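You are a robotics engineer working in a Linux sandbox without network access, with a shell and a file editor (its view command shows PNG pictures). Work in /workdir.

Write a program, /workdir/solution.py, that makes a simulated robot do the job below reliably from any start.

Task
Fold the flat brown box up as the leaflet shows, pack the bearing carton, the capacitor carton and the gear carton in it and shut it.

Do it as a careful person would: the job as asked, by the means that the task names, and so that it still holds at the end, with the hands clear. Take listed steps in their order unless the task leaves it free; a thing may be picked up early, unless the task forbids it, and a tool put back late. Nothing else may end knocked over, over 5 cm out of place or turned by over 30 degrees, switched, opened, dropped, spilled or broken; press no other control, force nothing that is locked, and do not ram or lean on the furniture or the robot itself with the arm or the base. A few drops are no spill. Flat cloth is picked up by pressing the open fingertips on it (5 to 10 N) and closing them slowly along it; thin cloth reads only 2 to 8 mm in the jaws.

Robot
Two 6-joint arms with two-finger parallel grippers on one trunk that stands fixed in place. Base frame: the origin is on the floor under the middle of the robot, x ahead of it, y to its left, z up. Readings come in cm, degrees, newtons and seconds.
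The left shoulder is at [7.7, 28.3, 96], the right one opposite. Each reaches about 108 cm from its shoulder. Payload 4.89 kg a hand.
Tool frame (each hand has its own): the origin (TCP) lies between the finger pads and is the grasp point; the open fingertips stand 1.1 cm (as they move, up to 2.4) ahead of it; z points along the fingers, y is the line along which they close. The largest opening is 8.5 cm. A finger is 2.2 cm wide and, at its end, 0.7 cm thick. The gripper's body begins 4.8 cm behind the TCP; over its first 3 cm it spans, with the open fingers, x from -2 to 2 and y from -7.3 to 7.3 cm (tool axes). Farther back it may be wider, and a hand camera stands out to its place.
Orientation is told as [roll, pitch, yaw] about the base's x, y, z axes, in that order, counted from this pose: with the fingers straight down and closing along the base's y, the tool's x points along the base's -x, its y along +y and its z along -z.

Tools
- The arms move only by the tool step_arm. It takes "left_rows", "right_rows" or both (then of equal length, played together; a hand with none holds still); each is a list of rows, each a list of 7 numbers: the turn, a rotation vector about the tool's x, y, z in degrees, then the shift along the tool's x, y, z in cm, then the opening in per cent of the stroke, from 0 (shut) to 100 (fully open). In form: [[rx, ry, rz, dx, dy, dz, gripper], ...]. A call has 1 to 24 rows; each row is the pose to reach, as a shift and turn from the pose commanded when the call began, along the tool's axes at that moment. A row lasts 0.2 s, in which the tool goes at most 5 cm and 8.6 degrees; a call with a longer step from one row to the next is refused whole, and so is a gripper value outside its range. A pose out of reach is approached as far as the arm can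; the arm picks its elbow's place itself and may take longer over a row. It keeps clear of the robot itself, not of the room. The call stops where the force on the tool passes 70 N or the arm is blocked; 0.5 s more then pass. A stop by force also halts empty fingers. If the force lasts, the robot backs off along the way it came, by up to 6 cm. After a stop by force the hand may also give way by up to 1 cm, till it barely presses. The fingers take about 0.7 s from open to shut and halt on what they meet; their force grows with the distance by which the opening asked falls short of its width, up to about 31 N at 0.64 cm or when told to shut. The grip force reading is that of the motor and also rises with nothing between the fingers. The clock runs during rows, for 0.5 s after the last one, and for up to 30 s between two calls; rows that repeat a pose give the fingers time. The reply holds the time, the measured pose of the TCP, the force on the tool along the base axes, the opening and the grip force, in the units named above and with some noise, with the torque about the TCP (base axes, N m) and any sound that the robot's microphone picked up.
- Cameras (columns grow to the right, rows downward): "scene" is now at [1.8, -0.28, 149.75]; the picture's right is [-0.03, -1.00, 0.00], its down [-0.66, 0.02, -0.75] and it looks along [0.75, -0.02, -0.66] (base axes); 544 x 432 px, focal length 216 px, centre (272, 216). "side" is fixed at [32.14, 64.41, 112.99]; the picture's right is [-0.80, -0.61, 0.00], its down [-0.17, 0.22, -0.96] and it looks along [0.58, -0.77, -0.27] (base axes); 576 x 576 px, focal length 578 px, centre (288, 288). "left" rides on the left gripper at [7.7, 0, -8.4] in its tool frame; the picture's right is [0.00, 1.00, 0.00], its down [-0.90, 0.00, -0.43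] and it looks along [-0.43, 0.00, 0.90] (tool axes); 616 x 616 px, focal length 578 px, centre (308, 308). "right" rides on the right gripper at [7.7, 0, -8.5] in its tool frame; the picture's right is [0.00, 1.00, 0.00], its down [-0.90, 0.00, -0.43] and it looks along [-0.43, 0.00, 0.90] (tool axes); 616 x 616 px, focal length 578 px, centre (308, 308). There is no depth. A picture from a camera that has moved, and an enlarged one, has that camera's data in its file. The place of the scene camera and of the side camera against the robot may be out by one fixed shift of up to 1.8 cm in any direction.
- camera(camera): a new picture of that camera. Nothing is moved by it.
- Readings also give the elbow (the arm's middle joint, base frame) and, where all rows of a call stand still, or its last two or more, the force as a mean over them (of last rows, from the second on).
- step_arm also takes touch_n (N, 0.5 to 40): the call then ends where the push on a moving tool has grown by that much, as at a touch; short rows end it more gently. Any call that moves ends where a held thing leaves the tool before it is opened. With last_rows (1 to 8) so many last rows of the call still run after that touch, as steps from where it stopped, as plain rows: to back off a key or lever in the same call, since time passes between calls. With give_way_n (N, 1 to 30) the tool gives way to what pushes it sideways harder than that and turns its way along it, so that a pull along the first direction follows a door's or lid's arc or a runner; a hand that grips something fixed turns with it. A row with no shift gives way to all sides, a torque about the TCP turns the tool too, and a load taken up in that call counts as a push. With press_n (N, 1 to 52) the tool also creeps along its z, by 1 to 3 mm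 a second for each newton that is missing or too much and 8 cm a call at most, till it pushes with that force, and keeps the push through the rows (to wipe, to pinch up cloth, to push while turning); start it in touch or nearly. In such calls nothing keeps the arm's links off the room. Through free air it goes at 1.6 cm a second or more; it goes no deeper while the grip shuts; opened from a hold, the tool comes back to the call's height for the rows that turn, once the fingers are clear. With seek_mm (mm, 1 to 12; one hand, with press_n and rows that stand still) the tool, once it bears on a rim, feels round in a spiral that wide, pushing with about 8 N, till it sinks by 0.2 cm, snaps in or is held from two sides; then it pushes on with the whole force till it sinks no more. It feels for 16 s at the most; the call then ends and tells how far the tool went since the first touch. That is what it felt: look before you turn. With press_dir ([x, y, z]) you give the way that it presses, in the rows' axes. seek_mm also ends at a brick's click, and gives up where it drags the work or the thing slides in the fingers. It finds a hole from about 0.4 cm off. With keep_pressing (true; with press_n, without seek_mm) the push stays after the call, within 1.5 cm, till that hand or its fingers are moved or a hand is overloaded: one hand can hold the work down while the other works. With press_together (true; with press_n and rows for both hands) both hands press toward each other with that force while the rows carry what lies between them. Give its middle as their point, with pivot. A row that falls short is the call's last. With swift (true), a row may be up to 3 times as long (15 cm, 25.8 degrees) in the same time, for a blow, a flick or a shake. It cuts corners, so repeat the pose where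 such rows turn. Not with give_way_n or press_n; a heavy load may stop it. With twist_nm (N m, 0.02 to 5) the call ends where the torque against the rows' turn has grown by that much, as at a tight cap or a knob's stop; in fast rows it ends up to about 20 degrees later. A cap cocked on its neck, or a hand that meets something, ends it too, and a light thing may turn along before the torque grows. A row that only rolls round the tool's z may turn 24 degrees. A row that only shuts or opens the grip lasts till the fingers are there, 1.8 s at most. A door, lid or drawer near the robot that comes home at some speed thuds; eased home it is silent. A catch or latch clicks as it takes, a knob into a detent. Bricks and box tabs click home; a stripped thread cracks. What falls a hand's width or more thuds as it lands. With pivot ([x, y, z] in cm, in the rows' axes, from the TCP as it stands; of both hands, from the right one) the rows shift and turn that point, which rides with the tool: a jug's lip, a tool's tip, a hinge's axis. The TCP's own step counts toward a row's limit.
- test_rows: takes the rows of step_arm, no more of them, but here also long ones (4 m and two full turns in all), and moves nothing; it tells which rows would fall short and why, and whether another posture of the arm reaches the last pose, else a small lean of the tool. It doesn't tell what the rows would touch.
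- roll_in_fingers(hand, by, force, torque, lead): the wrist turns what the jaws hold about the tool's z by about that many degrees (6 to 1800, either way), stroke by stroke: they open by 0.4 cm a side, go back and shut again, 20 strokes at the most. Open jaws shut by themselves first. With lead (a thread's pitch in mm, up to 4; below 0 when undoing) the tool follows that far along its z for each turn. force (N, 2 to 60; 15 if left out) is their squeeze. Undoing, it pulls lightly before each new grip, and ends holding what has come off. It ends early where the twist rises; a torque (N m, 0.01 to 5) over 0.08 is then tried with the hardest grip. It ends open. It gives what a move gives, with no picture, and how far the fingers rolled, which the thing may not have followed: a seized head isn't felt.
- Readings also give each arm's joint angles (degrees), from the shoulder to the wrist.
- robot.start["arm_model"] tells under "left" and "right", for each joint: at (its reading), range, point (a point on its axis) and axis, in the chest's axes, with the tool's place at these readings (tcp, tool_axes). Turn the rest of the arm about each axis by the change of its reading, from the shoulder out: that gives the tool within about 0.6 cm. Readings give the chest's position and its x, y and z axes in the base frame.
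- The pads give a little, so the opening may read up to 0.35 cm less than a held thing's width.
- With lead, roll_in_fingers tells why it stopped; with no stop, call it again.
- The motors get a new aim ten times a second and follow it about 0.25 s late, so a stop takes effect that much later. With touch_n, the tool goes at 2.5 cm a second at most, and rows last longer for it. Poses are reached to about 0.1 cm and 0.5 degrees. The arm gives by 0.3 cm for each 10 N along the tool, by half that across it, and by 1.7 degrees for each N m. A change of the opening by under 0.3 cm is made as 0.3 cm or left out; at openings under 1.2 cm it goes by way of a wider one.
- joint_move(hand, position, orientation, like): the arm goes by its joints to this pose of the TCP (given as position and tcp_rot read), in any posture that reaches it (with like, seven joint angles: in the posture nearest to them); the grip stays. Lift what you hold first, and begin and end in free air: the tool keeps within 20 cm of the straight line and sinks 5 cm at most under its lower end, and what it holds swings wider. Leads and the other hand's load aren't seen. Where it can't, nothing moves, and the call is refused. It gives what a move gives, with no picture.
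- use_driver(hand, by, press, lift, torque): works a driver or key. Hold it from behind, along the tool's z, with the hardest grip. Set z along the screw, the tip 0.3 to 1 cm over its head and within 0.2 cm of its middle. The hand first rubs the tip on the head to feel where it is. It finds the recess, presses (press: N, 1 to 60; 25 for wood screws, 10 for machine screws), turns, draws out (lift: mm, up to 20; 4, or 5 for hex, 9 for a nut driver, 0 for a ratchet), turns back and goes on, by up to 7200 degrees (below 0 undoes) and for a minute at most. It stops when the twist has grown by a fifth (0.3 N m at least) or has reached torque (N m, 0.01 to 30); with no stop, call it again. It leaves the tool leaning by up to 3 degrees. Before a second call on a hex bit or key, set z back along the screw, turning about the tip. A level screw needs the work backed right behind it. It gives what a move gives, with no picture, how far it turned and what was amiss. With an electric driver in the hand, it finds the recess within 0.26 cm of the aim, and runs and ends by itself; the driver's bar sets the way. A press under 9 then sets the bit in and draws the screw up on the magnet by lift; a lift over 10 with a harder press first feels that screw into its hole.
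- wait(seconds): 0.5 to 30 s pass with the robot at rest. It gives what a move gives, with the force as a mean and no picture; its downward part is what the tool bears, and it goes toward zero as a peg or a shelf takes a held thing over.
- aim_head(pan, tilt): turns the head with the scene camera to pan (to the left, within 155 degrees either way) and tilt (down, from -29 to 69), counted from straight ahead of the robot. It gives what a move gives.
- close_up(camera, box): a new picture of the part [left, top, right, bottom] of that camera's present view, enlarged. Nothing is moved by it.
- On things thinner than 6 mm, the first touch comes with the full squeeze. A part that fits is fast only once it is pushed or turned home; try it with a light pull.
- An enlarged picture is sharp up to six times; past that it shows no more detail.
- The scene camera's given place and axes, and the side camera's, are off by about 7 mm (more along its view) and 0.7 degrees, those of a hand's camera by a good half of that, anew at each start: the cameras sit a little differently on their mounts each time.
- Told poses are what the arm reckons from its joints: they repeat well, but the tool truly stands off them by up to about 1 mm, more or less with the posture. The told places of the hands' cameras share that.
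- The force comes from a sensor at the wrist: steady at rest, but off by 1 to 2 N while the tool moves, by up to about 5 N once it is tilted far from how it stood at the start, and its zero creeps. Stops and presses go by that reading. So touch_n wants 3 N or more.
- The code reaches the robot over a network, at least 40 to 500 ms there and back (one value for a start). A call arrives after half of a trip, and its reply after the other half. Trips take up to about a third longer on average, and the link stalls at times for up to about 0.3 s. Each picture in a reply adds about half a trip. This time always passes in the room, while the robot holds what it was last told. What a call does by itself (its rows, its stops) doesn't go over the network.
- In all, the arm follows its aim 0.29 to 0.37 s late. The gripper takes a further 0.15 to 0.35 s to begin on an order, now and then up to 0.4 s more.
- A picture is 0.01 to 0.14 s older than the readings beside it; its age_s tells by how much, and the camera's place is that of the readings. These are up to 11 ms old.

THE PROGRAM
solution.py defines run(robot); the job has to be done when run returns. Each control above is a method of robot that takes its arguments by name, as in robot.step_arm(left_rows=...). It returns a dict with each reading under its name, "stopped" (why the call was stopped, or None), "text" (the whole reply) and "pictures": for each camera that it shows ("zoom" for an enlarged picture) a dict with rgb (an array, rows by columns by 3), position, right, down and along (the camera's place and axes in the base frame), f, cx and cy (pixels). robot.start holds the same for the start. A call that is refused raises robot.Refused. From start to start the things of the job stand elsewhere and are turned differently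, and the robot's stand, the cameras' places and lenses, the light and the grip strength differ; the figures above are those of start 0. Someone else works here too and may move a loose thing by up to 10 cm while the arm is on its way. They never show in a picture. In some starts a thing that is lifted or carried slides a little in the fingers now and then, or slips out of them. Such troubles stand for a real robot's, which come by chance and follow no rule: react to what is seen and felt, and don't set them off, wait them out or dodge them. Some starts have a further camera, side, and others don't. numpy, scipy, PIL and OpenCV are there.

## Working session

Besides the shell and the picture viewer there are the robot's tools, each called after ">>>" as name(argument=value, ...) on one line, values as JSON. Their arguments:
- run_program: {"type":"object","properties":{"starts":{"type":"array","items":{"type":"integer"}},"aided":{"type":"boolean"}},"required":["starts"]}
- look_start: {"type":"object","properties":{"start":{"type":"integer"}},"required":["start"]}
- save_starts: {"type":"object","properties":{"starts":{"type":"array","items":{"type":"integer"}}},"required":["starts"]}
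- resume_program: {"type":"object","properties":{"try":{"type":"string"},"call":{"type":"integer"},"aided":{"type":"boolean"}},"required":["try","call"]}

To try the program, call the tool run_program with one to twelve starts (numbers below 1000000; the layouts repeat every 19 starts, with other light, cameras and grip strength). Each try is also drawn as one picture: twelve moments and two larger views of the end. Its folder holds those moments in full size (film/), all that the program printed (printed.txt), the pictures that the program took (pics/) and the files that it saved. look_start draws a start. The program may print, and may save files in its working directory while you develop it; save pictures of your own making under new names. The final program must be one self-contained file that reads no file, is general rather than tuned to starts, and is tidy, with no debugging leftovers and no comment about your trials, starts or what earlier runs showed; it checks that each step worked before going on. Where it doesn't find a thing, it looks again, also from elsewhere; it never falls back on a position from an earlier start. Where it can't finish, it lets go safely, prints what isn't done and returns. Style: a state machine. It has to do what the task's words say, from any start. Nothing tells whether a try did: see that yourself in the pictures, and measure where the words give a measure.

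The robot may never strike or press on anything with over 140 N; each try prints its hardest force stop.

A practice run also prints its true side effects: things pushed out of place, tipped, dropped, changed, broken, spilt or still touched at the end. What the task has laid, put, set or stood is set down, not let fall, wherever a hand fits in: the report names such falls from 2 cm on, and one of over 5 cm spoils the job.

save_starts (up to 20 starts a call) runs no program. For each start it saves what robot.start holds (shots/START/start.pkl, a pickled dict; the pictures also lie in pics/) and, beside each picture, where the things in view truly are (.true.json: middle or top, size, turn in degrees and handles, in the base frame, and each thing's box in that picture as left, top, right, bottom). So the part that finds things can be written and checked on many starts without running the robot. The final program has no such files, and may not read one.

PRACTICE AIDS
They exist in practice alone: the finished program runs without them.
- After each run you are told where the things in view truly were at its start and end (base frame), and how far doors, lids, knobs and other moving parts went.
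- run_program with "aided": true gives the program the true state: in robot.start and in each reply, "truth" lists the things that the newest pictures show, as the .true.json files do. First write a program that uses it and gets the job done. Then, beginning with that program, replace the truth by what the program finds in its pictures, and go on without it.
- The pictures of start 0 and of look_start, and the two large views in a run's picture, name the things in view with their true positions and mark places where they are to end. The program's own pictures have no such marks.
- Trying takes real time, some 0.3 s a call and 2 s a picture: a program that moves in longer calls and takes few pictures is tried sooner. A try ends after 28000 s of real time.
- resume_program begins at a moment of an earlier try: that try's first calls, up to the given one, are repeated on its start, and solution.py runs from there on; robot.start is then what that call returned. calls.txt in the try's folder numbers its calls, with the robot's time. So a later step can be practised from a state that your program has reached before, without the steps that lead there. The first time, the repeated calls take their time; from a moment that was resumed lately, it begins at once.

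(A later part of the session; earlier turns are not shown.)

```bash
cd /workdir/dev; sed -n 1,280p job.py
```

```text
# ---------------------------------------------------------------- the job

SLOTS = {"bearing": vec(4.7, -0.2, CARD), "capacitor": vec(-0.2, -0.2, CARD), "gear": vec(-4.9, -0.2, CARD)}
PARKED = {LEFT: tip_at(vec(-6, 26, 24), UPRIGHT), RIGHT: tip_at(vec(-6, -44, 24), UPRIGHT)}
BLANK_ENDS = {LEFT: (vec(0, 18.2, 0), -V), RIGHT: (vec(0, -32.3, 0), V)}
WORK_PLACE = 72.3, 16.5  # as far out as the arms can fold, and so far left that the raised lid leaves room to pick
TRIES = 5


def side_on(point, push):
    """The pose of upright shut fingers with their flat side, which does not climb a cut edge, at a point."""
    return tip_against(point, attitude(90 * push[1]), push)


def on_front_wall(lean=35):
    """The left hand's pose with the end of its fingers on the front wall's outer top corner."""
    axes = attitude(-90, lean, V)
    return tip_at(vec(0, 8.3, 5.1) - 0.35 * axes[:, 0], axes)


def behind_lid(wall, lid, radius, lean):
    """The right hand's pose with its fingertips on the lid's outer face."""
    return Crease.of("lid", {"back wall": wall}).tip_on(lid, radius, attitude(90, lean, -V))


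def inner_crease(wall, roll):
    """The inner wall's crease, with its angles counted from the bench."""
    crease = Crease.of("inner wall", {"front wall": wall, "inner wall": roll})
    return Crease(crease.point, crease.length, V)


def between(*states, count=6):
    """Even steps through a list of states, without the first."""
    return [state for a, b in zip(states, states[1:]) for state in np.linspace(a, b, count + 1)[1:]]


HOLDS = {
    "floor": (RIGHT, tip_at(vec(0, -3, CARD + 0.35), attitude(0, 35, -V)), 26),
    "front wall": (LEFT, on_front_wall(), 22),
    "lid": (LEFT, tip_at(vec(0, -15.5, CARD + 0.45), attitude(-90, 25, V)), 28),
}


class Job:
    """The states of the job. Each does its step, checks it and names the state that comes next."""

    def __init__(self, robot):
        self.arms = Arms(robot)
        self.eyes = Eyes(robot, self.arms)
        self.box = None
        self.angles = {name: 0.0 for name in RANGES}
        self.unsure = set()  # creases that were worked on since the last look
        self.locked = False
        self.held_at = None
        self.carrier = None
        self.cartons = {}

    # ------------------------------------------------------------ moving and looking

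    def at(self, hand):
        return self.box.inverse() @ self.arms.aim[hand]

    def go(self, hand, *poses, **options):
        """Moves a hand through poses given in the box frame."""
        self.arms.go(hand, *[self.box @ pose for pose in poses], **options)

    def feel(self, hand, shift, **options):
        return self.arms.feel(hand, self.box.axes @ shift, **options)

    def way(self, hand, goal, height):
        """Up and across to above the goal, with the fingertips no lower than height; in the base frame."""
        here = self.at(hand)
        way = [here.moved((height - here.tip[2]) * Z)] if here.tip[2] < height - 0.5 else []
        return [self.box @ pose for pose in way + [goal.moved(max(0.0, height - goal.tip[2]) * Z)]]

    def travel(self, hand, goal, height=9.0):
        """Goes to the goal over the box, feeling its way down for the last stretch."""
        self.arms.fly({hand: self.way(hand, goal, height)})
        if goal.tip[2] < height:
            self.go(hand, goal, pace=0.5, touch_n=8)

    def park(self, *hands):
        self.arms.fly({hand: self.way(hand, PARKED[hand], 12) for hand in hands})

    def look(self, hand, u=0.0, v=0.0, axes=UPRIGHT):
        """Takes a hand's camera over a point of the box and measures where the box and its panels are."""
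        self.travel(hand, tip_at(vec(u, v, 2), axes).drawn_back(21), height=12)
        self.measure(hand)

    def measure(self, hand):
        self.box, self.angles = self.eyes.measure(hand, self.box, self.angles, self.unsure)
        self.unsure = set()

    def expect(self, name, low, high=180):
        if not low <= self.angles[name] <= high:
            raise Trouble(f"the {name} stands at {self.angles[name]:.0f} degrees")

    def hold(self, place):
        """Presses the box down with one hand, which goes on pressing while the other works."""
        if self.held_at != place:
            hand, pose, force = HOLDS[place]
            self.held_at = None
            self.travel(hand, pose.moved(0.8 * Z))
            if not self.feel(hand, -1.5 * Z, force=4, pace=0.2):
                raise Trouble(f"the {place} is not under the holding hand")
            self.arms.press(hand, force)
            self.held_at = place

    def let_go(self):
        """Sets down what is carried and takes both hands off the box."""
        if self.carrier:
            self.arms.feel(self.carrier, -15 * Z, pace=0.4)
        for hand in (RIGHT, LEFT):
            gap = self.arms.measured(hand).gap
            if gap > 0.15:
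                self.arms.grip(hand, min(STROKE, gap + 1.5))
            if self.box and self.at(hand).tip[2] < 21:
                self.arms.move({hand: [self.arms.aim[hand].drawn_back(8)]}, pace=2.0)
        self.held_at = self.carrier = None
        if self.box:
            self.park(*HANDS)

    # ------------------------------------------------------------ ways of folding

    def touch_bench(self, hand):
        """Lowers the fingertips to just over the bench, or to its level where they are beyond its edge."""
        touched = self.feel(hand, -(self.at(hand).tip[2] + 0.3) * Z)
        self.go(hand, self.at(hand).moved((0.04 if touched else 0.25) * Z))

    def pry_up(self, hand, crease, squeeze=0.75, angle=53):
        """Lifts a panel that lies flat, by the friction of the fingertips on its cut edge."""
        edge = crease.back(0, crease.length)
        self.travel(hand, side_on(edge + 0.8 * crease.out + 0.7 * Z, -crease.out))
        self.touch_bench(hand)
        if not self.feel(hand, -1.6 * crease.out):
            raise Trouble("a panel's edge is not where it was seen")
        show(self, 'edge', [hand])  #DEV
        start, radius = self.at(hand), crease.length - squeeze
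        arc = [start.moved(radius * crease.along(angle * share) - crease.length * crease.out)
               for share in (0, 0, 0.15, 0.35, 0.55, 0.78, 1, 1)]
        self.go(hand, *arc, *[arc[-1].moved(by * crease.along(angle)) for by in (0.4, squeeze + 1.5)], pace=4.5)

    def sweep(self, hand, crease, rest, angle, seconds):
        """Folds a panel that stands off by rest degrees up to angle, holds it there and lets it go."""
        self.travel(hand, crease.pushing(rest).moved(1.3 * crease.out), height=7)
        self.go(hand, *[crease.pushing(a) for a in steps(rest, angle, 9)], pace=1.0)
        self.arms.wait(seconds)
        show(self, 'swept', [hand]); self.peek()  #DEV
        away = crease.pushing(90).moved((crease.length * cos(0.58 * angle - 14) + 0.5) * crease.out)
        self.go(hand, *[crease.pushing(a) for a in steps(angle, 90, 14)], away, away.moved(4 * Z), pace=1.5)

    def fold_flat_panel(self, hand, name, place, wanted, angle, seconds, pry_v=0.0, sweep_v=0.0):
        """Pries a panel off the bench and folds it past square, so far that it springs back to wanted."""
        if self.angles[name] >= wanted:
            return
        self.hold(place)
        crease = Crease.of(name, self.angles, v=pry_v)
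        spot = 0.5 * crease.point[0], crease.point[1]
        if self.angles[name] < 11:
            self.unsure.add(name)
            self.pry_up(hand, crease)
            self.look(hand, *spot)
            self.expect(name, 11)
        self.unsure.add(name)
        self.sweep(hand, Crease.of(name, self.angles, v=sweep_v), self.angles[name] - 3, angle, seconds)
        self.look(hand, *spot)
        self.expect(name, wanted)

    def swing_ear(self, hand, side, end, axes):
        """Swings an ear in round its upright crease, well past square."""
        name = f"{NAME[side]} {end} ear"
        self.unsure |= {name, f"{NAME[side]} side"}
        crease = Crease.of(name, self.angles, u=10.05 * side)
        radius = crease.length - 1.2
        self.travel(hand, crease.tip_on(0, radius, axes).moved(2.8 * side * U), height=7)
        self.go(hand, *[crease.tip_on(a, radius, axes) for a in [*steps(0, 165, 10), *[165] * 10]], pace=1.5)
        back = [crease.tip_on(a, radius, axes) for a in steps(165, 75, 15)]
        self.go(hand, *back, back[-1].moved(5 * Z), pace=1.5)

    def square_side(self, side):
        """Nudges a side back upright, which the folding of its ear has leant outward."""
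        crease = Crease.of(f"{NAME[side]} side", self.angles, v=1.0)
        clear, home = (tip_against(crease.back(a, 3.4), UPRIGHT, -crease.out) for a in (58, 97))
        self.travel(LEFT, clear, height=6.5)
        self.go(LEFT, *[home] * 6, clear, clear.moved(4 * Z), pace=0.6)

    # ------------------------------------------------------------ states: folding

    def survey(self):
        """Finds the blank and the bench's edge, and learns how the cameras sit on their mounts."""
        self.arms.fly({hand: [Pose([48, y, self.arms.aim[hand].place[2] + 3], UPRIGHT)]
                       for hand, y in ((LEFT, 42), (RIGHT, -42))})
        self.box = self.eyes.find_blank()
        views = [self.eyes.scene_view(self.box @ vec(0, -7, 0), 34)]
        for yaw, lean, outward in ((-80, 24, 1.0), (80, 10, 0.0), (0, 10, 0.0)):
            poses = {hand: tip_at(vec(0, v, 0), attitude(way * yaw, lean, way * outward * V - U)).drawn_back(23)
                     for hand, v, way in ((LEFT, 9, 1), (RIGHT, -22, -1))}
            self.arms.fly({hand: [self.box @ pose] for hand, pose in poses.items()})
            views += [self.eyes.hand_view(hand) for hand in HANDS]
        self.box = self.eyes.calibrate(views, self.box)
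        self.bench_edge = self.eyes.find_bench_edge(self.box)
        return "place_blank"

    def place_blank(self):
        """Takes the blank lightly between the fingertips at its two ends and slides it to the work place."""
        def beside(hand, gap, height):
            end, inward = BLANK_ENDS[hand]
            return side_on(end - gap * inward + height * Z, inward)

        def squeeze(gap):
            self.arms.fly({hand: [self.box @ beside(hand, gap, level[hand])] * 4 for hand in HANDS}, pace=0.7)
            return (self.arms.force(LEFT) - self.arms.force(RIGHT)) @ self.box.axes[:, 1] / 2

        self.arms.fly({hand: self.way(hand, beside(hand, 1.8, 0), 6) for hand in HANDS})
        was = self.box
        self.measure(LEFT)
        if max(np.linalg.norm(was @ end - self.box @ end) for end, _ in BLANK_ENDS.values()) > 1.5:
            raise Trouble("the blank has been moved")
        if self.arms.move({hand: [self.box @ beside(hand, 1.8, 1.2)] for hand in HANDS}, pace=0.5, touch_n=8):
            raise Trouble("something lies beside the blank")
        felt = {hand: self.arms.aim[hand].tip[2] for hand in HANDS if self.feel(hand, -2.2 * Z, pace=0.15)}
        if not felt:
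            raise Trouble("the bench is not at the height where it was seen")
        self.box = self.eyes.settle(self.box, np.mean(list(felt.values())))
        level = {hand: felt.get(hand, self.box.place[2]) - self.box.place[2] + 0.05 for hand in HANDS}
        show(self, 'bench'); print(felt)  #DEV
        squeeze(1.8)
        idle = squeeze(0.5)
        gap = next((gap for gap in np.arange(0.05, -0.5, -0.05) if squeeze(gap) - idle > 2), None)
        show(self, f'squeezed {gap} {idle}')  #DEV
        if gap is None:
            raise Trouble("the blank is not between the hands")
        goal = level_pose(min(self.bench_edge + 11, WORK_PLACE[0]), WORK_PLACE[1], self.box.place[2], 0)
        self.arms.fly({hand: [pose @ beside(hand, gap, level[hand]) for pose in self.box.toward(goal, 16)] for hand in HANDS})
        self.box = goal
        show(self, 'carried')  #DEV
        self.arms.fly({hand: [goal @ beside(hand, 0.9, height) for height in (level[hand], 10)] for hand in HANDS}, pace=2.5)
        self.look(LEFT)
        off = goal.inverse() @ self.box
        if abs(off.place[0]) > 1.2 or abs(off.place[1]) > 2 or abs(off.yaw) > 3:
            raise Trouble("the blank slipped on the way")
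        return "fold_sides"

    def fold_sides(self):
        for word in NAME.values():
            self.fold_flat_panel(LEFT, f"{word} side", "floor", 81, 153, 25, pry_v=1.0, sweep_v=1.0)
        return "fold_front_ears"

    def fold_front_ears(self):
        self.hold("floor")
        for side, word in NAME.items():
            if self.angles[f"{word} front ear"] < 78:
                self.swing_ear(LEFT, side, "front", UPRIGHT)
                self.square_side(side)
                self.look(LEFT, 3 * side, 5)
                self.expect(f"{word} front ear", 78)
        return "raise_front_wall"

    def raise_front_wall(self):
        """Pries the inner wall off the bench and sweeps it over the front wall, to break in their creases."""
        self.hold("floor")
        if self.angles["inner wall"] + self.angles["front wall"] < 11:
            self.unsure.add("inner wall")
            self.pry_up(LEFT, Crease(vec(0, 13.3, HALF), 4.9, V), squeeze=0.65, angle=65)
            self.look(LEFT, 0, 13)
            self.expect("inner wall", 11)
        self.unsure |= {"front wall", "inner wall"}
        states = (0, 16), (4, 45), (18, 72), (55, 75), (88, 80), (90, 105)
        way = [inner_crease(wall, roll).pushing(wall + roll) for wall, roll in [states[0], *between(*states, count=4)]]
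        self.travel(LEFT, way[0].moved(1.3 * V))
        self.go(LEFT, *way, *way[-1:] * 5, pace=0.9)
        self.go(LEFT, *way[:-14:-1], way[-13].moved(3 * V + 5 * Z), pace=1.5)
        self.look(LEFT, 0, 10)
        self.expect("front wall", 30)
        return "lock_front_wall"

    def roll_inner_wall(self):
        """Rolls the inner wall over the ears with the left jaws. They rise at the end, to lift the tabs over the floor."""
```

```bash
cd /workdir/dev; sed -n 280,540p job.py
```

```text
        """Rolls the inner wall over the ears with the left jaws. They rise at the end, to lift the tabs over the floor."""
        def wide(v, z):
            return tip_at(vec(-5, v, z), attitude(0, 55, V), STROKE, finger=1)

        def jaws(roll):
            inner = inner_crease(90, roll).back(90 + roll, np.interp(roll, [65, 130, 157, 180], [2.5, 3.3, 3.8, 2.6]))
            outer = vec(0, np.interp(roll, [130, 180], [7.95, 8.2]), min(3.6, inner[2]))
            span = inner - outer
            lean = np.degrees(np.arctan2(span[2], -span[1]))
            return tip_at(outer - 5 * U, attitude(0, lean, V), np.linalg.norm(span), finger=1)

        self.travel(LEFT, wide(16.6, 4.6))
        self.go(LEFT, wide(12.5, 1.7), wide(10.3, 1.9), wide(7.95, 3.6), pace=0.9)
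        way = [jaws(roll) for roll in steps(57, 180, 6)]
        while way and (stopped := self.arms.move({LEFT: [self.box @ pose for pose in way]}, pace=0.5)):
            if "held thing" not in stopped:
                raise Trouble(f"the inner wall does not roll over ({stopped})")
            way = way[1 + int(np.argmin([self.at(LEFT).angle_to(pose) for pose in way])):]
        if self.arms.grip(LEFT, 0) > 1.2:
            show(self, 'jammed'); self.peek()  #DEV
            self.go(LEFT, self.at(LEFT).moved(0.8 * Z), pace=0.2)
        show(self, 'rolled'); self.peek()  #DEV
        if not 0.7 < self.arms.grip(LEFT, 0.62) < 1.2:
            raise Trouble("the front wall is not in the jaws")

    def press_tabs_home(self):
        """Presses on the top of the wall that the left jaws hold. Tells whether the tabs clicked."""
        self.held_at = None
        axes = attitude(90, 42, -V)
        wall = (self.box.inverse() @ self.arms.measured(LEFT)).place[1]
        self.travel(RIGHT, tip_at(vec(5.5, 0, 8), axes), height=8)
        self.go(RIGHT, tip_at(vec(5.5, wall - 0.4, 6.3) - 1.1 * axes[:, 0], axes), pace=0.5, touch_n=8)
        if not self.feel(RIGHT, -1.8 * Z, force=4, pace=0.2):
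            raise Trouble("the front wall is not under the right hand")
        clicks = 0
        for force in (26, 38, 46, 52):
            self.arms.press(RIGHT, force)
            show(self, 'pressed'); self.peek()  #DEV
            clicks += self.arms.reading["text"].count("click")
            if clicks and force > 30:
                break
        off = self.at(RIGHT).moved(5 * Z)
        self.arms.fly({RIGHT: [self.box @ off, self.box @ off.moved(3 * Z - 16 * V)]}, pace=2.5)
        self.arms.grip(LEFT, 3.0)
        return clicks > 0

    def lock_front_wall(self):
        self.hold("floor")
        self.unsure |= {"front wall", "inner wall"}
        self.roll_inner_wall()
        self.locked |= self.press_tabs_home()
        self.look(LEFT, 0, 4)
        self.peek()  #DEV
        self.expect("front wall", 84)
        self.expect("inner wall", 168, 195)
        if not self.locked:
            raise Trouble("the tabs have not clicked into their slots")
        return "fold_back_ears"

    def fold_back_ears(self):
        self.hold("front wall")
        axes = attitude(0, 10, -V)
        for side, word in reversed(NAME.items()):
            if self.angles[f"{word} back ear"] < 78:
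                self.swing_ear(RIGHT, side, "back", axes)
                self.look(RIGHT, 2 * side, -8, axes)
                self.expect(f"{word} back ear", 78)
        return "fold_lid_edges"

    def fold_lid_edges(self):
        """Folds the flap and the wings while the bench backs the lid. The flap is left springy, to hold the lid shut."""
        self.travel(RIGHT, tip_at(vec(0, -32, 16), UPRIGHT))
        self.fold_flat_panel(RIGHT, "flap", "lid", 42, 110, 0.5)
        for word in NAME.values():
            self.fold_flat_panel(RIGHT, f"{word} wing", "lid", 83, 163, 3, pry_v=-19.4, sweep_v=-23.0)
        return "raise_back_wall"

    def raise_back_wall(self):
        """Takes the near wing in the jaws and swings the back wall up by it, with the lid."""
        def by_wing(wall, gap=0.0):
            lid = panel_poses(ORIGIN, {"back wall": wall})["lid"]
            return lid @ tip_at(vec(-8.15, -22.0, 1.75), attitude(-90, 55, -V)).opened(gap)

        rest = self.angles["back wall"]
        if rest < 38:
            self.hold("front wall")
            self.unsure |= {"back wall", "lid"}
            self.travel(RIGHT, by_wing(rest, 3.5), height=by_wing(rest).tip[2] + 6)
            if not 0.1 < self.arms.grip(RIGHT, 0) < 0.7:
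                raise Trouble("the wing is not in the jaws")
            self.go(RIGHT, *[by_wing(wall) for wall in steps(rest, 88, 4)])
            self.arms.wait(1)
            self.go(RIGHT, *[by_wing(wall) for wall in steps(88, 52, 5)])
            self.arms.grip(RIGHT, 3.5)
            self.go(RIGHT, by_wing(52, 3.5).drawn_back(9))
            self.look(RIGHT, -4, -12, attitude(-60, 8, -V))
            self.expect("back wall", 38)
        self.held_at = None
        self.park(*HANDS)
        return "pack"

    # ------------------------------------------------------------ states: packing and shutting

    def plan_grasp(self, carton, length):
        """The hand and the pose to take a carton by its ends, leant no more than the reach asks for."""
        panels = panel_poses(self.box, self.angles)
        card = np.vstack([pose @ PANELS[name].rim for name, pose in panels.items() if name != "floor"])
        yaw = (carton.yaw + 90) % 180 - 90
        plans = []
        for hand in HANDS:
            for lean in range(0, 43, 3):
                toward = turn(Z, yaw) @ -U
                grasp = tip_at(carton.place + (0.6 + 1.1 * sin(lean)) * Z - 0.8 * sin(lean) * toward,
                               attitude(yaw, lean, toward), min(STROKE, length + 2.2))
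                postures = [self.arms.posture(hand, pose) for pose in (grasp, self.above(grasp))]
                if all(posture is not None for posture in postures):
                    balls = np.vstack([self.arms.balls(hand, posture, grasp.gap) for posture in postures])
                    room = (np.linalg.norm(card[:, None] - balls[:, :3], axis=2) - balls[:, 3]).min()
                    plans.append((lean + 12 * (hand == RIGHT) - 15 * min(room, 1.5), hand, grasp))
                    print('   plan', hand, lean, room)  #DEV
                    break
        if not plans:
            raise Trouble("a carton is out of reach")
        return min(plans)[1:]

    @staticmethod
    def above(grasp):
        return grasp.drawn_back(5).moved(5.5 * Z)

    def pick(self, name):
        """Takes a carton, after a last look from close by. Tells with which hand."""
        length = CARTONS[name][1]
        carton = self.cartons[name]
        hand, grasp = self.plan_grasp(carton, length)
        other = LEFT if hand == RIGHT else RIGHT
        above = self.box.inverse() @ self.above(grasp)
        self.arms.fly({hand: self.way(hand, above.moved(8 * Z), 20) + [self.box @ above], other: self.way(other, PARKED[other], 12)})
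        seen = self.eyes.carton_close_by(hand, name, carton)
        if np.linalg.norm(seen.place - carton.place) > 2:
            raise Trouble(f"the {name} carton has been moved")
        grasp = seen @ (carton.inverse() @ grasp)
        self.arms.fly({hand: [self.above(grasp), grasp.drawn_back(2).moved(2.5 * Z)]}, pace=2.0)
        self.arms.go(hand, grasp, pace=0.5, touch_n=5)
        gap = self.arms.grip(hand, length - 1.2)
        show(self, 'gripped', [hand])  #DEV
        if abs(gap - length + 0.1) > 0.5:
            raise Trouble(f"the {name} carton is not in the jaws")
        self.carrier = hand
        return hand, seen

    def put_in(self, name, hand, carton):
        """Carries a carton round the raised lid and over the far side, and sets it down in its place."""
        grasp = self.arms.aim[hand]
        lean = np.degrees(np.arccos(-grasp.axes[2, 2]))
        grip = carton.inverse() @ grasp
        down = Pose(SLOTS[name], turn(V, max(0.0, lean - 22))) @ grip
        down = Pose(down.place, attitude(0, min(lean, 22), -U), grasp.gap)
        lifted = self.box.inverse() @ self.above(grasp)
        gate = down.moved(vec(12.5, -2, 10) - SLOTS[name])
        self.go(hand, lifted, gate, down.moved(6.5 * Z), pace=2.0, swing=5.0)
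        show(self, 'over', [hand]); self.peek()  #DEV
        if not self.feel(hand, -7.3 * Z, force=4, pace=0.3) or self.at(hand).place[2] > down.place[2] + 2:
            raise Trouble(f"the {name} carton does not come down on the box's floor")
        show(self, 'down', [hand]); self.peek()  #DEV
        self.arms.grip(hand, CARTONS[name][1] + 0.8)
        self.carrier = None
        self.go(hand, self.at(hand).drawn_back(3), self.at(hand).drawn_back(3).moved(9 * Z), pace=1.5)

    def packed(self, name):
        corners = self.box.inverse() @ self.cartons[name] @ (CARTONS[name] * CUBE)
        return bool((np.abs(corners[:, 0]) < 7.7).all() and (np.abs(corners[:, 1] + 0.2) < 6.7).all() and corners[:, 2].max() < 4.7)

    def pack(self):
        self.cartons = self.eyes.find_cartons(self.box)
        for name in CARTONS:
            if not self.packed(name):
                hand, carton = self.pick(name)
                self.put_in(name, hand, carton)
                self.look(hand, -1, 0, attitude(0, 6, -V if hand == RIGHT else V))
                self.cartons[name] = self.eyes.carton_close_by(hand, name, self.box @ ORIGIN.moved(SLOTS[name]))
                if not self.packed(name):
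                    raise Trouble(f"the {name} carton does not lie in the box")
        return "shut_lid"

    def shut_lid(self):
        """The right hand lowers the lid while the left one holds the box and tucks the flap in."""
        def lower(*states, pace=0.5):
            self.go(RIGHT, *[behind_lid(*state) for state in between(*states)], pace=pace, touch_n=14)
            show(self, 'lowered'); self.peek()  #DEV

        self.travel(RIGHT, PARKED[RIGHT], height=24)
        self.hold("front wall")
        self.measure(RIGHT)
        self.unsure = {"back wall", "lid", "flap"}
        wall, lid = self.angles["back wall"] - 10, self.angles["lid"]
        start = behind_lid(wall, lid, 12.5, 55)
        self.travel(RIGHT, start.moved(-9 * V), height=20)
        self.go(RIGHT, start)
        lower((wall, lid, 12.5, 55), (70, lid, 11, 55), (90, lid, 8.5, 50), (90, 64, 9.5, 32))
        slip = self.at(LEFT).place - on_front_wall().place
        self.arms.press(LEFT, 15, *[self.box @ on_front_wall(lean).moved(slip) for lean in steps(35, 0, 3)])
        lower((90, 64, 9.5, 32), (90, 78, 9.7, 30), pace=0.4)
        self.held_at = None
        off = self.at(LEFT).moved(2.5 * Z)
        self.arms.fly({LEFT: [self.box @ off, self.box @ off.moved(4 * Z + 16 * V)]}, pace=1.5)
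        show(self, 'left'); self.peek()  #DEV
        lower((90, 78, 9.7, 30), (90, 92, 10, 15), pace=0.3)
        self.arms.wait(4)
        self.go(RIGHT, self.at(RIGHT).moved(2 * Z), pace=0.4)
        self.angles.update({"back wall": 88, "lid": 92, "flap": 88})
        self.unsure = {"lid"}
        self.look(RIGHT, 0, -2, attitude(90, 0))
        self.expect("lid", 85, 100)
        return "withdraw"

    def withdraw(self):
        self.park(*HANDS)
        return None


STEPS = {
    "survey": "finding the blank",
    "place_blank": "laying the blank ready",
    "fold_sides": "folding up the sides",
    "fold_front_ears": "turning in the front ears",
    "raise_front_wall": "raising the front wall",
    "lock_front_wall": "locking the front wall",
    "fold_back_ears": "turning in the back ears",
    "fold_lid_edges": "folding the lid's flap and wings",
    "raise_back_wall": "raising the back wall",
    "pack": "packing the cartons",
    "shut_lid": "shutting the lid",
    "withdraw": "taking the hands away",
}


def run(robot):
    dev_prepare(robot)  #DEV
    job, state, failures = Job(robot), "survey", 0
    job, state = dev_start(job, state)  #DEV
    while state:
        try:
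            if dev_state(job, state): return  #DEV
            if failures:
                job.let_go()
                if job.box:
                    job.look(LEFT)
            state, failures = getattr(job, state)(), 0
        except (Trouble, robot.Refused) as trouble:
            failures += 1
            print(f"Trouble with {STEPS[state]}: {trouble}.")
            if failures == TRIES:
                break
    if state:
        with suppress(Trouble, robot.Refused):
            job.let_go()
        print("Not done:", ", ".join(list(STEPS.values())[list(STEPS).index(state):]) + ".")
    else:
        print("The box is folded, packed and shut.")
```

```bash
cd /workdir/dev; cat deveyes.py devarms.py evalrun.py evalall.py t3.py
```

```text
import pickle
TN = {'front wall': 'front wall', 'back wall': 'back wall', 'lid': 'lid', 'flap': 'lid flap'}
for _w, _t in (('near', 'right'), ('far', 'left')):
    TN.update({f'{_w} side': f'{_t} side', f'{_w} front ear': f'{_t} front ear', f'{_w} back ear': f'{_t} back ear', f'{_w} wing': f'{_t} lid wing'})
def true_angles(T, angles):
    a = dict(angles)
    a.update({n: T[t]['now'] for n, t in TN.items() if t in T})
    if 'inner wall' in T and 'wall top' in T: a['inner wall'] = T['inner wall']['now'] + T['wall top']['now']
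    return a
def true_carton(T, name):
    t = T[name + ' carton']; c = t['centre']
    return level_pose(c[0], c[1], t['foot_top_z'][0], (t['yaw'] + 180) % 180 - 90)
class Eyes:
    def __init__(self, robot, arms):
        self.robot, self.arms, self.log, self.T = robot, arms, [], {}
        self.scene = robot.start['pictures'].get('scene') if 'pictures' in robot.start else None
        if self.scene is None: self.scene = robot.camera(camera='scene')['pictures']['scene']
    def keep(self, name, r, key):
        T = truth(r); self.T.update(T)
        return dict(name=name, cam={k: v for k, v in r['pictures'][key].items() if k != 'rgb'}, reading={k: v for k, v in self.arms.reading.items() if k not in ('pictures', 'text', 'truth')}, T=T)
    def save(self, kind, **data):
        self.log.append(dict(kind=kind, state=STATE[0], **data))
        pickle.dump(dict(log=self.log, model=self.arms.model), open('looks.pkl', 'wb'))
    def hand_view(self, hand):
        return self.keep(hand, self.robot.camera(camera=hand), hand)
    def scene_view(self, point, half):
        c = self.scene; d = point - c['position']; z = d @ c['along']
        x = c['cx'] + c['f'] * (d @ c['right']) / z; y = c['cy'] + c['f'] * (d @ c['down']) / z; h = c['f'] * half / z
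        H, W = c['rgb'].shape[:2]
        return self.keep('scene', self.robot.close_up(camera='scene', box=[int(max(0, x - h)), int(max(0, y - h * H / W)), int(min(W, x + h)), int(min(H, y + h * H / W))]), 'zoom')
    def find_blank(self):
        self.T = {}; self.save('find', views=[self.scene_view(vec(70, 0, 76), 55)])
        return true_box(self.T)
    def calibrate(self, views, box):
        self.save('calibrate', views=views); return true_box(self.T)
    def find_bench_edge(self, box):
        m = np.mean([self.T[n + ' carton']['centre'][0] for n in CARTONS])
        return 43 + 5 * round((m - 36.6 - 43) / 5)
    def bench_felt(self, z): pass
    def measure(self, hand, box, angles, unsure):
        old = self.T; self.T = {}
        views = [self.scene_view(box @ vec(0, -7, 2), 29), self.hand_view(hand)]
        T = self.T; self.T = {**old, **T}
        new = true_box(T) if 'flat brown box' in T else box
        a = true_angles(T, angles)
        self.save('measure', views=views, box=(box.place, box.axes), angles=dict(angles), unsure=set(unsure))
        print('     look', np.round(new.place, 2), round(new.yaw, 1), {n: round(a[n]) for n in a if n in unsure or abs(a[n] - angles[n]) > 2}, 'unseen', [n for n in unsure if TN.get(n, n) not in T])
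        return new, a
    def find_cartons(self, box):
        self.save('cartons', views=[self.scene_view(box @ vec(17, -12, 0), 32)], box=(box.place, box.axes))
        return {n: true_carton(self.T, n) for n in CARTONS}
    def carton_close_by(self, hand, name, guess):
        self.save('close', views=[self.hand_view(hand)], name=name, guess=(guess.place, guess.axes))
        print('     carton', self.T[name + ' carton'])
        return true_carton(self.T, name)
np.set_printoptions(precision=2, suppress=True, linewidth=200)
def _note(self, plans, options):
    r = self.reading
    extra = [l for l in r['text'].split('\n') if not l.startswith(('clock', 'left_', 'right_', 'chest', 'head', 'left joints', 'right joints'))]
    if r['stopped'] and 'as was asked' in r['stopped']:
        extra = [l for l in extra if 'as was asked' not in l]
    if extra: print('   NOTE', r['clock'], [l[:260] for l in extra])
Arms.note = _note
def show(job, tag, hands=(LEFT, RIGHT)):
    a = job.arms; inv = job.box.inverse()
    print(f"{tag} t={a.reading['clock']}", *[f"| {h[0]} tip{inv @ a.measured(h).tip} e{inv.axes @ (a.measured(h).place - a.aim[h].place)} F{inv.axes @ vec(*a.reading.get(h + '_mean force', a.reading[h + '_wrist_force']))} g{a.reading[h + '_finger_gap']}" for h in hands])
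CAMS = {}
SHORT = {'right side': 'nS', 'left side': 'fS', 'right front ear': 'nFE', 'left front ear': 'fFE', 'right back ear': 'nBE', 'left back ear': 'fBE', 'front wall': 'FW', 'wall top': 'WT', 'inner wall': 'IW', 'back wall': 'BW', 'lid': 'LID', 'lid flap': 'FLAP', 'right lid wing': 'nW', 'left lid wing': 'fW'}
def truth(r):
    return {t['name'].replace('flat brown box ', ''): t for t in r.get('truth', [])}
def snap(job, cam, where=(0, 0, 2), half=15, tag=''):
    robot = job.arms.robot
    if cam in (LEFT, RIGHT):
        r = robot.camera(camera=cam)
    else:
        if cam not in CAMS:
            CAMS[cam] = (robot.start if cam in robot.start.get('pictures', {}) else robot.camera(camera=cam))['pictures'][cam]
        c = CAMS[cam]
        d = job.box @ vec(*where) - c['position']; z = d @ c['along']
        x = c['cx'] + c['f'] * (d @ c['right']) / z; y = c['cy'] + c['f'] * (d @ c['down']) / z; h = c['f'] * half / z
        H, W = c['rgb'].shape[:2]
        r = robot.close_up(camera=cam, box=[int(max(0, x - h)), int(max(0, y - h * H / W)), int(min(W, x + h)), int(min(H, y + h * H / W))])
    T = truth(r)
    o = ' '.join(f"{s}={T[n]['now']:.0f}" for n, s in SHORT.items() if n in T and abs(T[n]['now']) > 0.5)
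    o += ' unseen:' + ','.join(s for n, s in SHORT.items() if n not in T)
    if 'flat brown box' in T:
        t = T['flat brown box']; o = f"box{job.box.inverse() @ vec(*t['centre'])} yaw {(t['yaw'] + 360) % 360 - 180} tilt {t['tilt']} " + o
    print('     >', tag, o)
    return T
PIV = {'right side': (-8.65, 0), 'left side': (8.65, 0), 'front wall': (0, 8.15), 'back wall': (0, -8.15), 'flat brown box': (0, 0)}
def true_box(T):
    t = T['flat brown box']; c = vec(*t['centre']); yaws = [np.radians(t['yaw'] - 180)]; w = [1 / .005]
    for n, p in PIV.items():
        if n in T and 'pivot' in T[n]:
            d = vec(*T[n]['pivot']) - c
            yaws.append(np.arctan2(d[1], d[0]) - np.arctan2(p[1], p[0])); w.append(8.4 / .04)
            a = T[n]['axis']; ref = {'right side': 90, 'left side': -90, 'front wall': 0, 'back wall': 180}[n]
            yaws.append(np.arctan2(a[1], a[0]) - np.radians(ref)); w.append(1 / .003)
    w = np.array(w) ** 2
    yaw = np.degrees(np.angle((w * np.exp(1j * np.array(yaws))).sum()))
    return Pose([c[0], c[1], 76.0], turn(Z, yaw))
PEEK = [False]
def _peek(self, tag=''):
    if PEEK[0]: snap(self, 'side' if PEEK[0] == 'side' else 'scene', half=16, tag=tag)
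Job.peek = _peek
STATE = ['']
SAVED = []
OPT = dict(resume=None, state=None, held=None, stop=None, visits=99)
JOBKEYS = ('box', 'angles', 'unsure', 'held_at', 'carrier', 'cartons', 'bench_edge')
def plain(x):
    if isinstance(x, Pose): return ('POSE', x.place.copy(), x.axes.copy(), x.gap)
    if isinstance(x, dict): return {k: plain(v) for k, v in x.items()}
    if isinstance(x, set): return set(x)
    return x
def posed(x):
    if isinstance(x, tuple) and len(x) == 4 and isinstance(x[0], str) and x[0] == 'POSE': return Pose(*x[1:])
    if isinstance(x, dict): return {k: posed(v) for k, v in x.items()}
    return x
def dev_state(job, state):
    STATE[0] = state; print('==', state, job.arms.reading['clock'])
    SAVED.append(dict(state=state, clock=job.arms.reading['clock'], job=plain({k: getattr(job, k, None) for k in JOBKEYS}), aim=plain(job.arms.aim),
                      eyes=plain({k: v for k, v in vars(job.eyes).items() if k in ('mounts', 'bench')})))
    pickle.dump(dict(states=SAVED, model=job.arms.model), open('states.pkl', 'wb'))
    return state == OPT['stop'] or len(SAVED) > OPT['visits']
def dev_prepare(robot):
    if 'arm_model' not in robot.start:
        robot.start['arm_model'] = pickle.load(open('/workdir/runs/029_start5/looks.pkl', 'rb'))['model']
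def dev_start(job, state):
    if OPT['resume']:
        clock = job.arms.reading['clock']
        S = min(pickle.load(open(f"/workdir/runs/{OPT['resume']}/states.pkl", 'rb'))['states'], key=lambda s: abs(s['clock'] - clock))
        print('resumed', S['state'], S['clock'], clock)
        vars(job).update(posed(S['job'])); vars(job.eyes).update(posed(S['eyes'])); job.arms.aim = posed(S['aim'])
        return job, OPT['state'] or S['state']
    if OPT['state']:
        T = {}
        for cam in ('scene', 'side', LEFT, RIGHT):
            try: T.update(truth(job.arms.robot.camera(camera=cam)))
            except job.arms.robot.Refused: pass
        job.box = true_box(T); job.angles = true_angles(T, job.angles); job.held_at = OPT['held']
        job.peek('resumed')
        return job, OPT['state']
    return job, state
"""offline replay of the looks of a run with the real eyes"""
import sys,pickle,json,glob,time,numpy as np,cv2
exec(''.join(open('/workdir/dev/'+f).read() for f in ('core.py','model.py','eyes.py','eyes2.py')))
src=open('/workdir/dev/devarms.py').read(); exec(src[src.index('PIV = '):src.index('PEEK = ')])
src=open('/workdir/dev/deveyes.py').read(); exec(src[:src.index('class Eyes')])
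np.set_printoptions(precision=2, suppress=True, linewidth=200)
class Replay(Eyes):
    def __init__(s,run):
        D=pickle.load(open(f'/workdir/runs/{run}/looks.pkl','rb')); s.log=D['log']
        class R: pass
        r=R(); r.start=dict(s.log[0]['views'][0]['reading'],arm_model=D['model'])
        Eyes.__init__(s,r,Arms(r))
        s.files=[(f,json.load(open(f))) for f in sorted(glob.glob(f'/workdir/runs/{run}/pics/*.json')) if 'true' not in f and '000_' not in f]
        k=0
        for l in s.log:
            for v in l['views']:
                for j in range(k,len(s.files)):
                    c=s.files[j][1]
                    if np.allclose(c['position'],v['cam']['position'],atol=.011) and abs(c['f']-v['cam']['f'])<.2 and abs(c['cx']-v['cam']['cx'])<.2:
                        v['file']=s.files[j][0][:-4]+'png'; k=j+1; break
                else: print('no file',l['kind'],l['state'])
    def load(s,v):
        s.arms.reading=v['reading']; rgb=cv2.imread(v['file'])[...,::-1]
        w=s._view(v['name'],dict(v['cam'],rgb=rgb)); w.rgb=rgb; w.file=v['file']; return w
    def face(s,p): pass
    def close_up(s,p,h): return s.load(s.cur['views'][0])
    def view(s,cam): return s.load(s.cur['views'][-1])
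def draw(view,figure,state,reach=0.2,k=2):
    im=cv2.resize(view.rgb[...,::-1].copy(),None,fx=k,fy=k,interpolation=cv2.INTER_CUBIC)
    e=Edges(view,figure,state,reach); P=figure.poses(state)
    for n,l,w,f in zip(e.parts,e.local,np.clip(0.4*np.log(e.strength/0.07+.01)/1.2+.5,0,1),e.found):
        p=(view.pixels(P[n]@l)+.5)*k-.5
        cv2.circle(im,tuple(np.int32(p*16)),2*16,(0,int(255*w),int(255*(1-w))),-1,cv2.LINE_AA,4)
    return im
def sheet(ims,out='/workdir/m1.png',cols=2,size=760):
    ims=[cv2.resize(i,(size,int(size*i.shape[0]/i.shape[1])),interpolation=cv2.INTER_AREA) for i in ims]
    h=max(i.shape[0] for i in ims); W=np.zeros((h*((len(ims)+cols-1)//cols),size*cols,3),np.uint8)
    for k,i in enumerate(ims): W[k//cols*h:k//cols*h+i.shape[0],k%cols*size:k%cols*size+size]=i
    cv2.imwrite(out,W)
def allT(l):
    T={}
    for v in l['views']: T.update(v['T'])
    return T
def err(b,T):
    if 'flat brown box' not in T: return 'nobox'
    t=true_box(T); return f"{b.place-t.place} {b.yaw-t.yaw:5.2f}"
def start(run):
    E=Replay(run); E.cur=E.log[0]; t=time.time()
    b=E.find_blank(); print('find',err(b,allT(E.cur)),round(time.time()-t,1)); t=time.time()
    l=E.log[1]; views=[E.load(v) for v in l['views']]
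    b=E.calibrate(views,b); print('calib',err(b,allT(l)),round(time.time()-t,1))
    b=E.settle(b,76.03); print('settle',err(b,allT(l)))
    return E,b
if __name__=='__main__':
    E,b=start(sys.argv[1])
    pickle.dump(E.mounts,open(f'/tmp/{sys.argv[1]}.mounts','wb'))
    sheet([draw(v,BOX,E.surveyed) for v in E.survey[:4]])
import sys
exec(open('/workdir/dev/evalrun.py').read().split("if __name__")[0])
SH={n:''.join(w[0] for w in n.split()) for n in RANGES}; SH.update({'far wing':'fwg','near wing':'nwg','flap':'flap','lid':'lid'})
E,b=start(sys.argv[1]); only=[int(a) for a in sys.argv[2:]]; ims=[]
TA={n:0.0 for n in RANGES}; angles=dict(TA)
for i,l in enumerate(E.log):
    if l['kind']!='measure' or (only and i not in only): continue
    E.cur=l; T=allT(l); t=time.time()
    guess=Pose(*l['box']); guess.place[2]=76.03
    try: b,a=E.measure(l['views'][-1]['name'],guess,l['angles'],set(l['unsure'])|(family(l['unsure'])&set(RANGES) if l['state']=='fold_sides' else set()))
    except Trouble as e: print(i,'TROUBLE',e); continue
    ta=true_angles(T,{n:np.nan for n in RANGES})
    q=E.report
    print(i,l['state'][:12],err(b,T),f"q{q[0]:.2f} {q[1]:.2f}",' '.join(f"{SH[n]}={a[n]:.0f}/{ta[n]:.0f}" for n in RANGES if n in l['unsure'] or abs(a[n]-ta[n])>2.5),q[2] or '',round(time.time()-t,1))
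    if only: ims+=[draw(v,BOX,q[4]) for v in q[3]]
if only: sheet(ims)
exec(open('/workdir/dev/evalrun.py').read().split("if __name__")[0])
ims=[]
for run in ('029_start17','029_start5'):
    E,b=start(run); print('edge',E.find_bench_edge(b))
    T0=allT(E.log[0])
    for i,j in ((0,0),(1,0),(1,1),(1,2),(1,4),(13,1),(14,1),(21,1)):
        v=E.load(E.log[i]['views'][j])
        for n in CARTONS:
            t=true_carton(T0,n); t0=time.time()
            if not v.shows(t.place[None]+Z)[0]: continue
            c=E.find_carton(n,v,(b@vec(18,-8,0)) if j==0 else t.place+vec(3,-4,0),40 if j==0 else 14,45)
            r=E.report
            print(i,j,n[:4],'NONE' if c is None else f'{c.pose.place-t.place} {(c.pose.yaw-t.yaw+45)%90-45:.1f} {c.size}',f'm{r[0]:.2f} q{r[2]:.2f}',np.array(r[1]),round(time.time()-t0,1))
            im=draw(v,Figure.carton(n,r[4]),r[3],k=4); p=np.int32(4*v.pixels(t.place+Z)); h=int(4*5*v.focal/np.linalg.norm(t.place-v.pose.place))
            im=np.pad(im,((h,h),(h,h),(0,0))); ims.append(im[p[1]:p[1]+2*h,p[0]:p[0]+2*h])
sheet(ims,cols=7,size=220)
```

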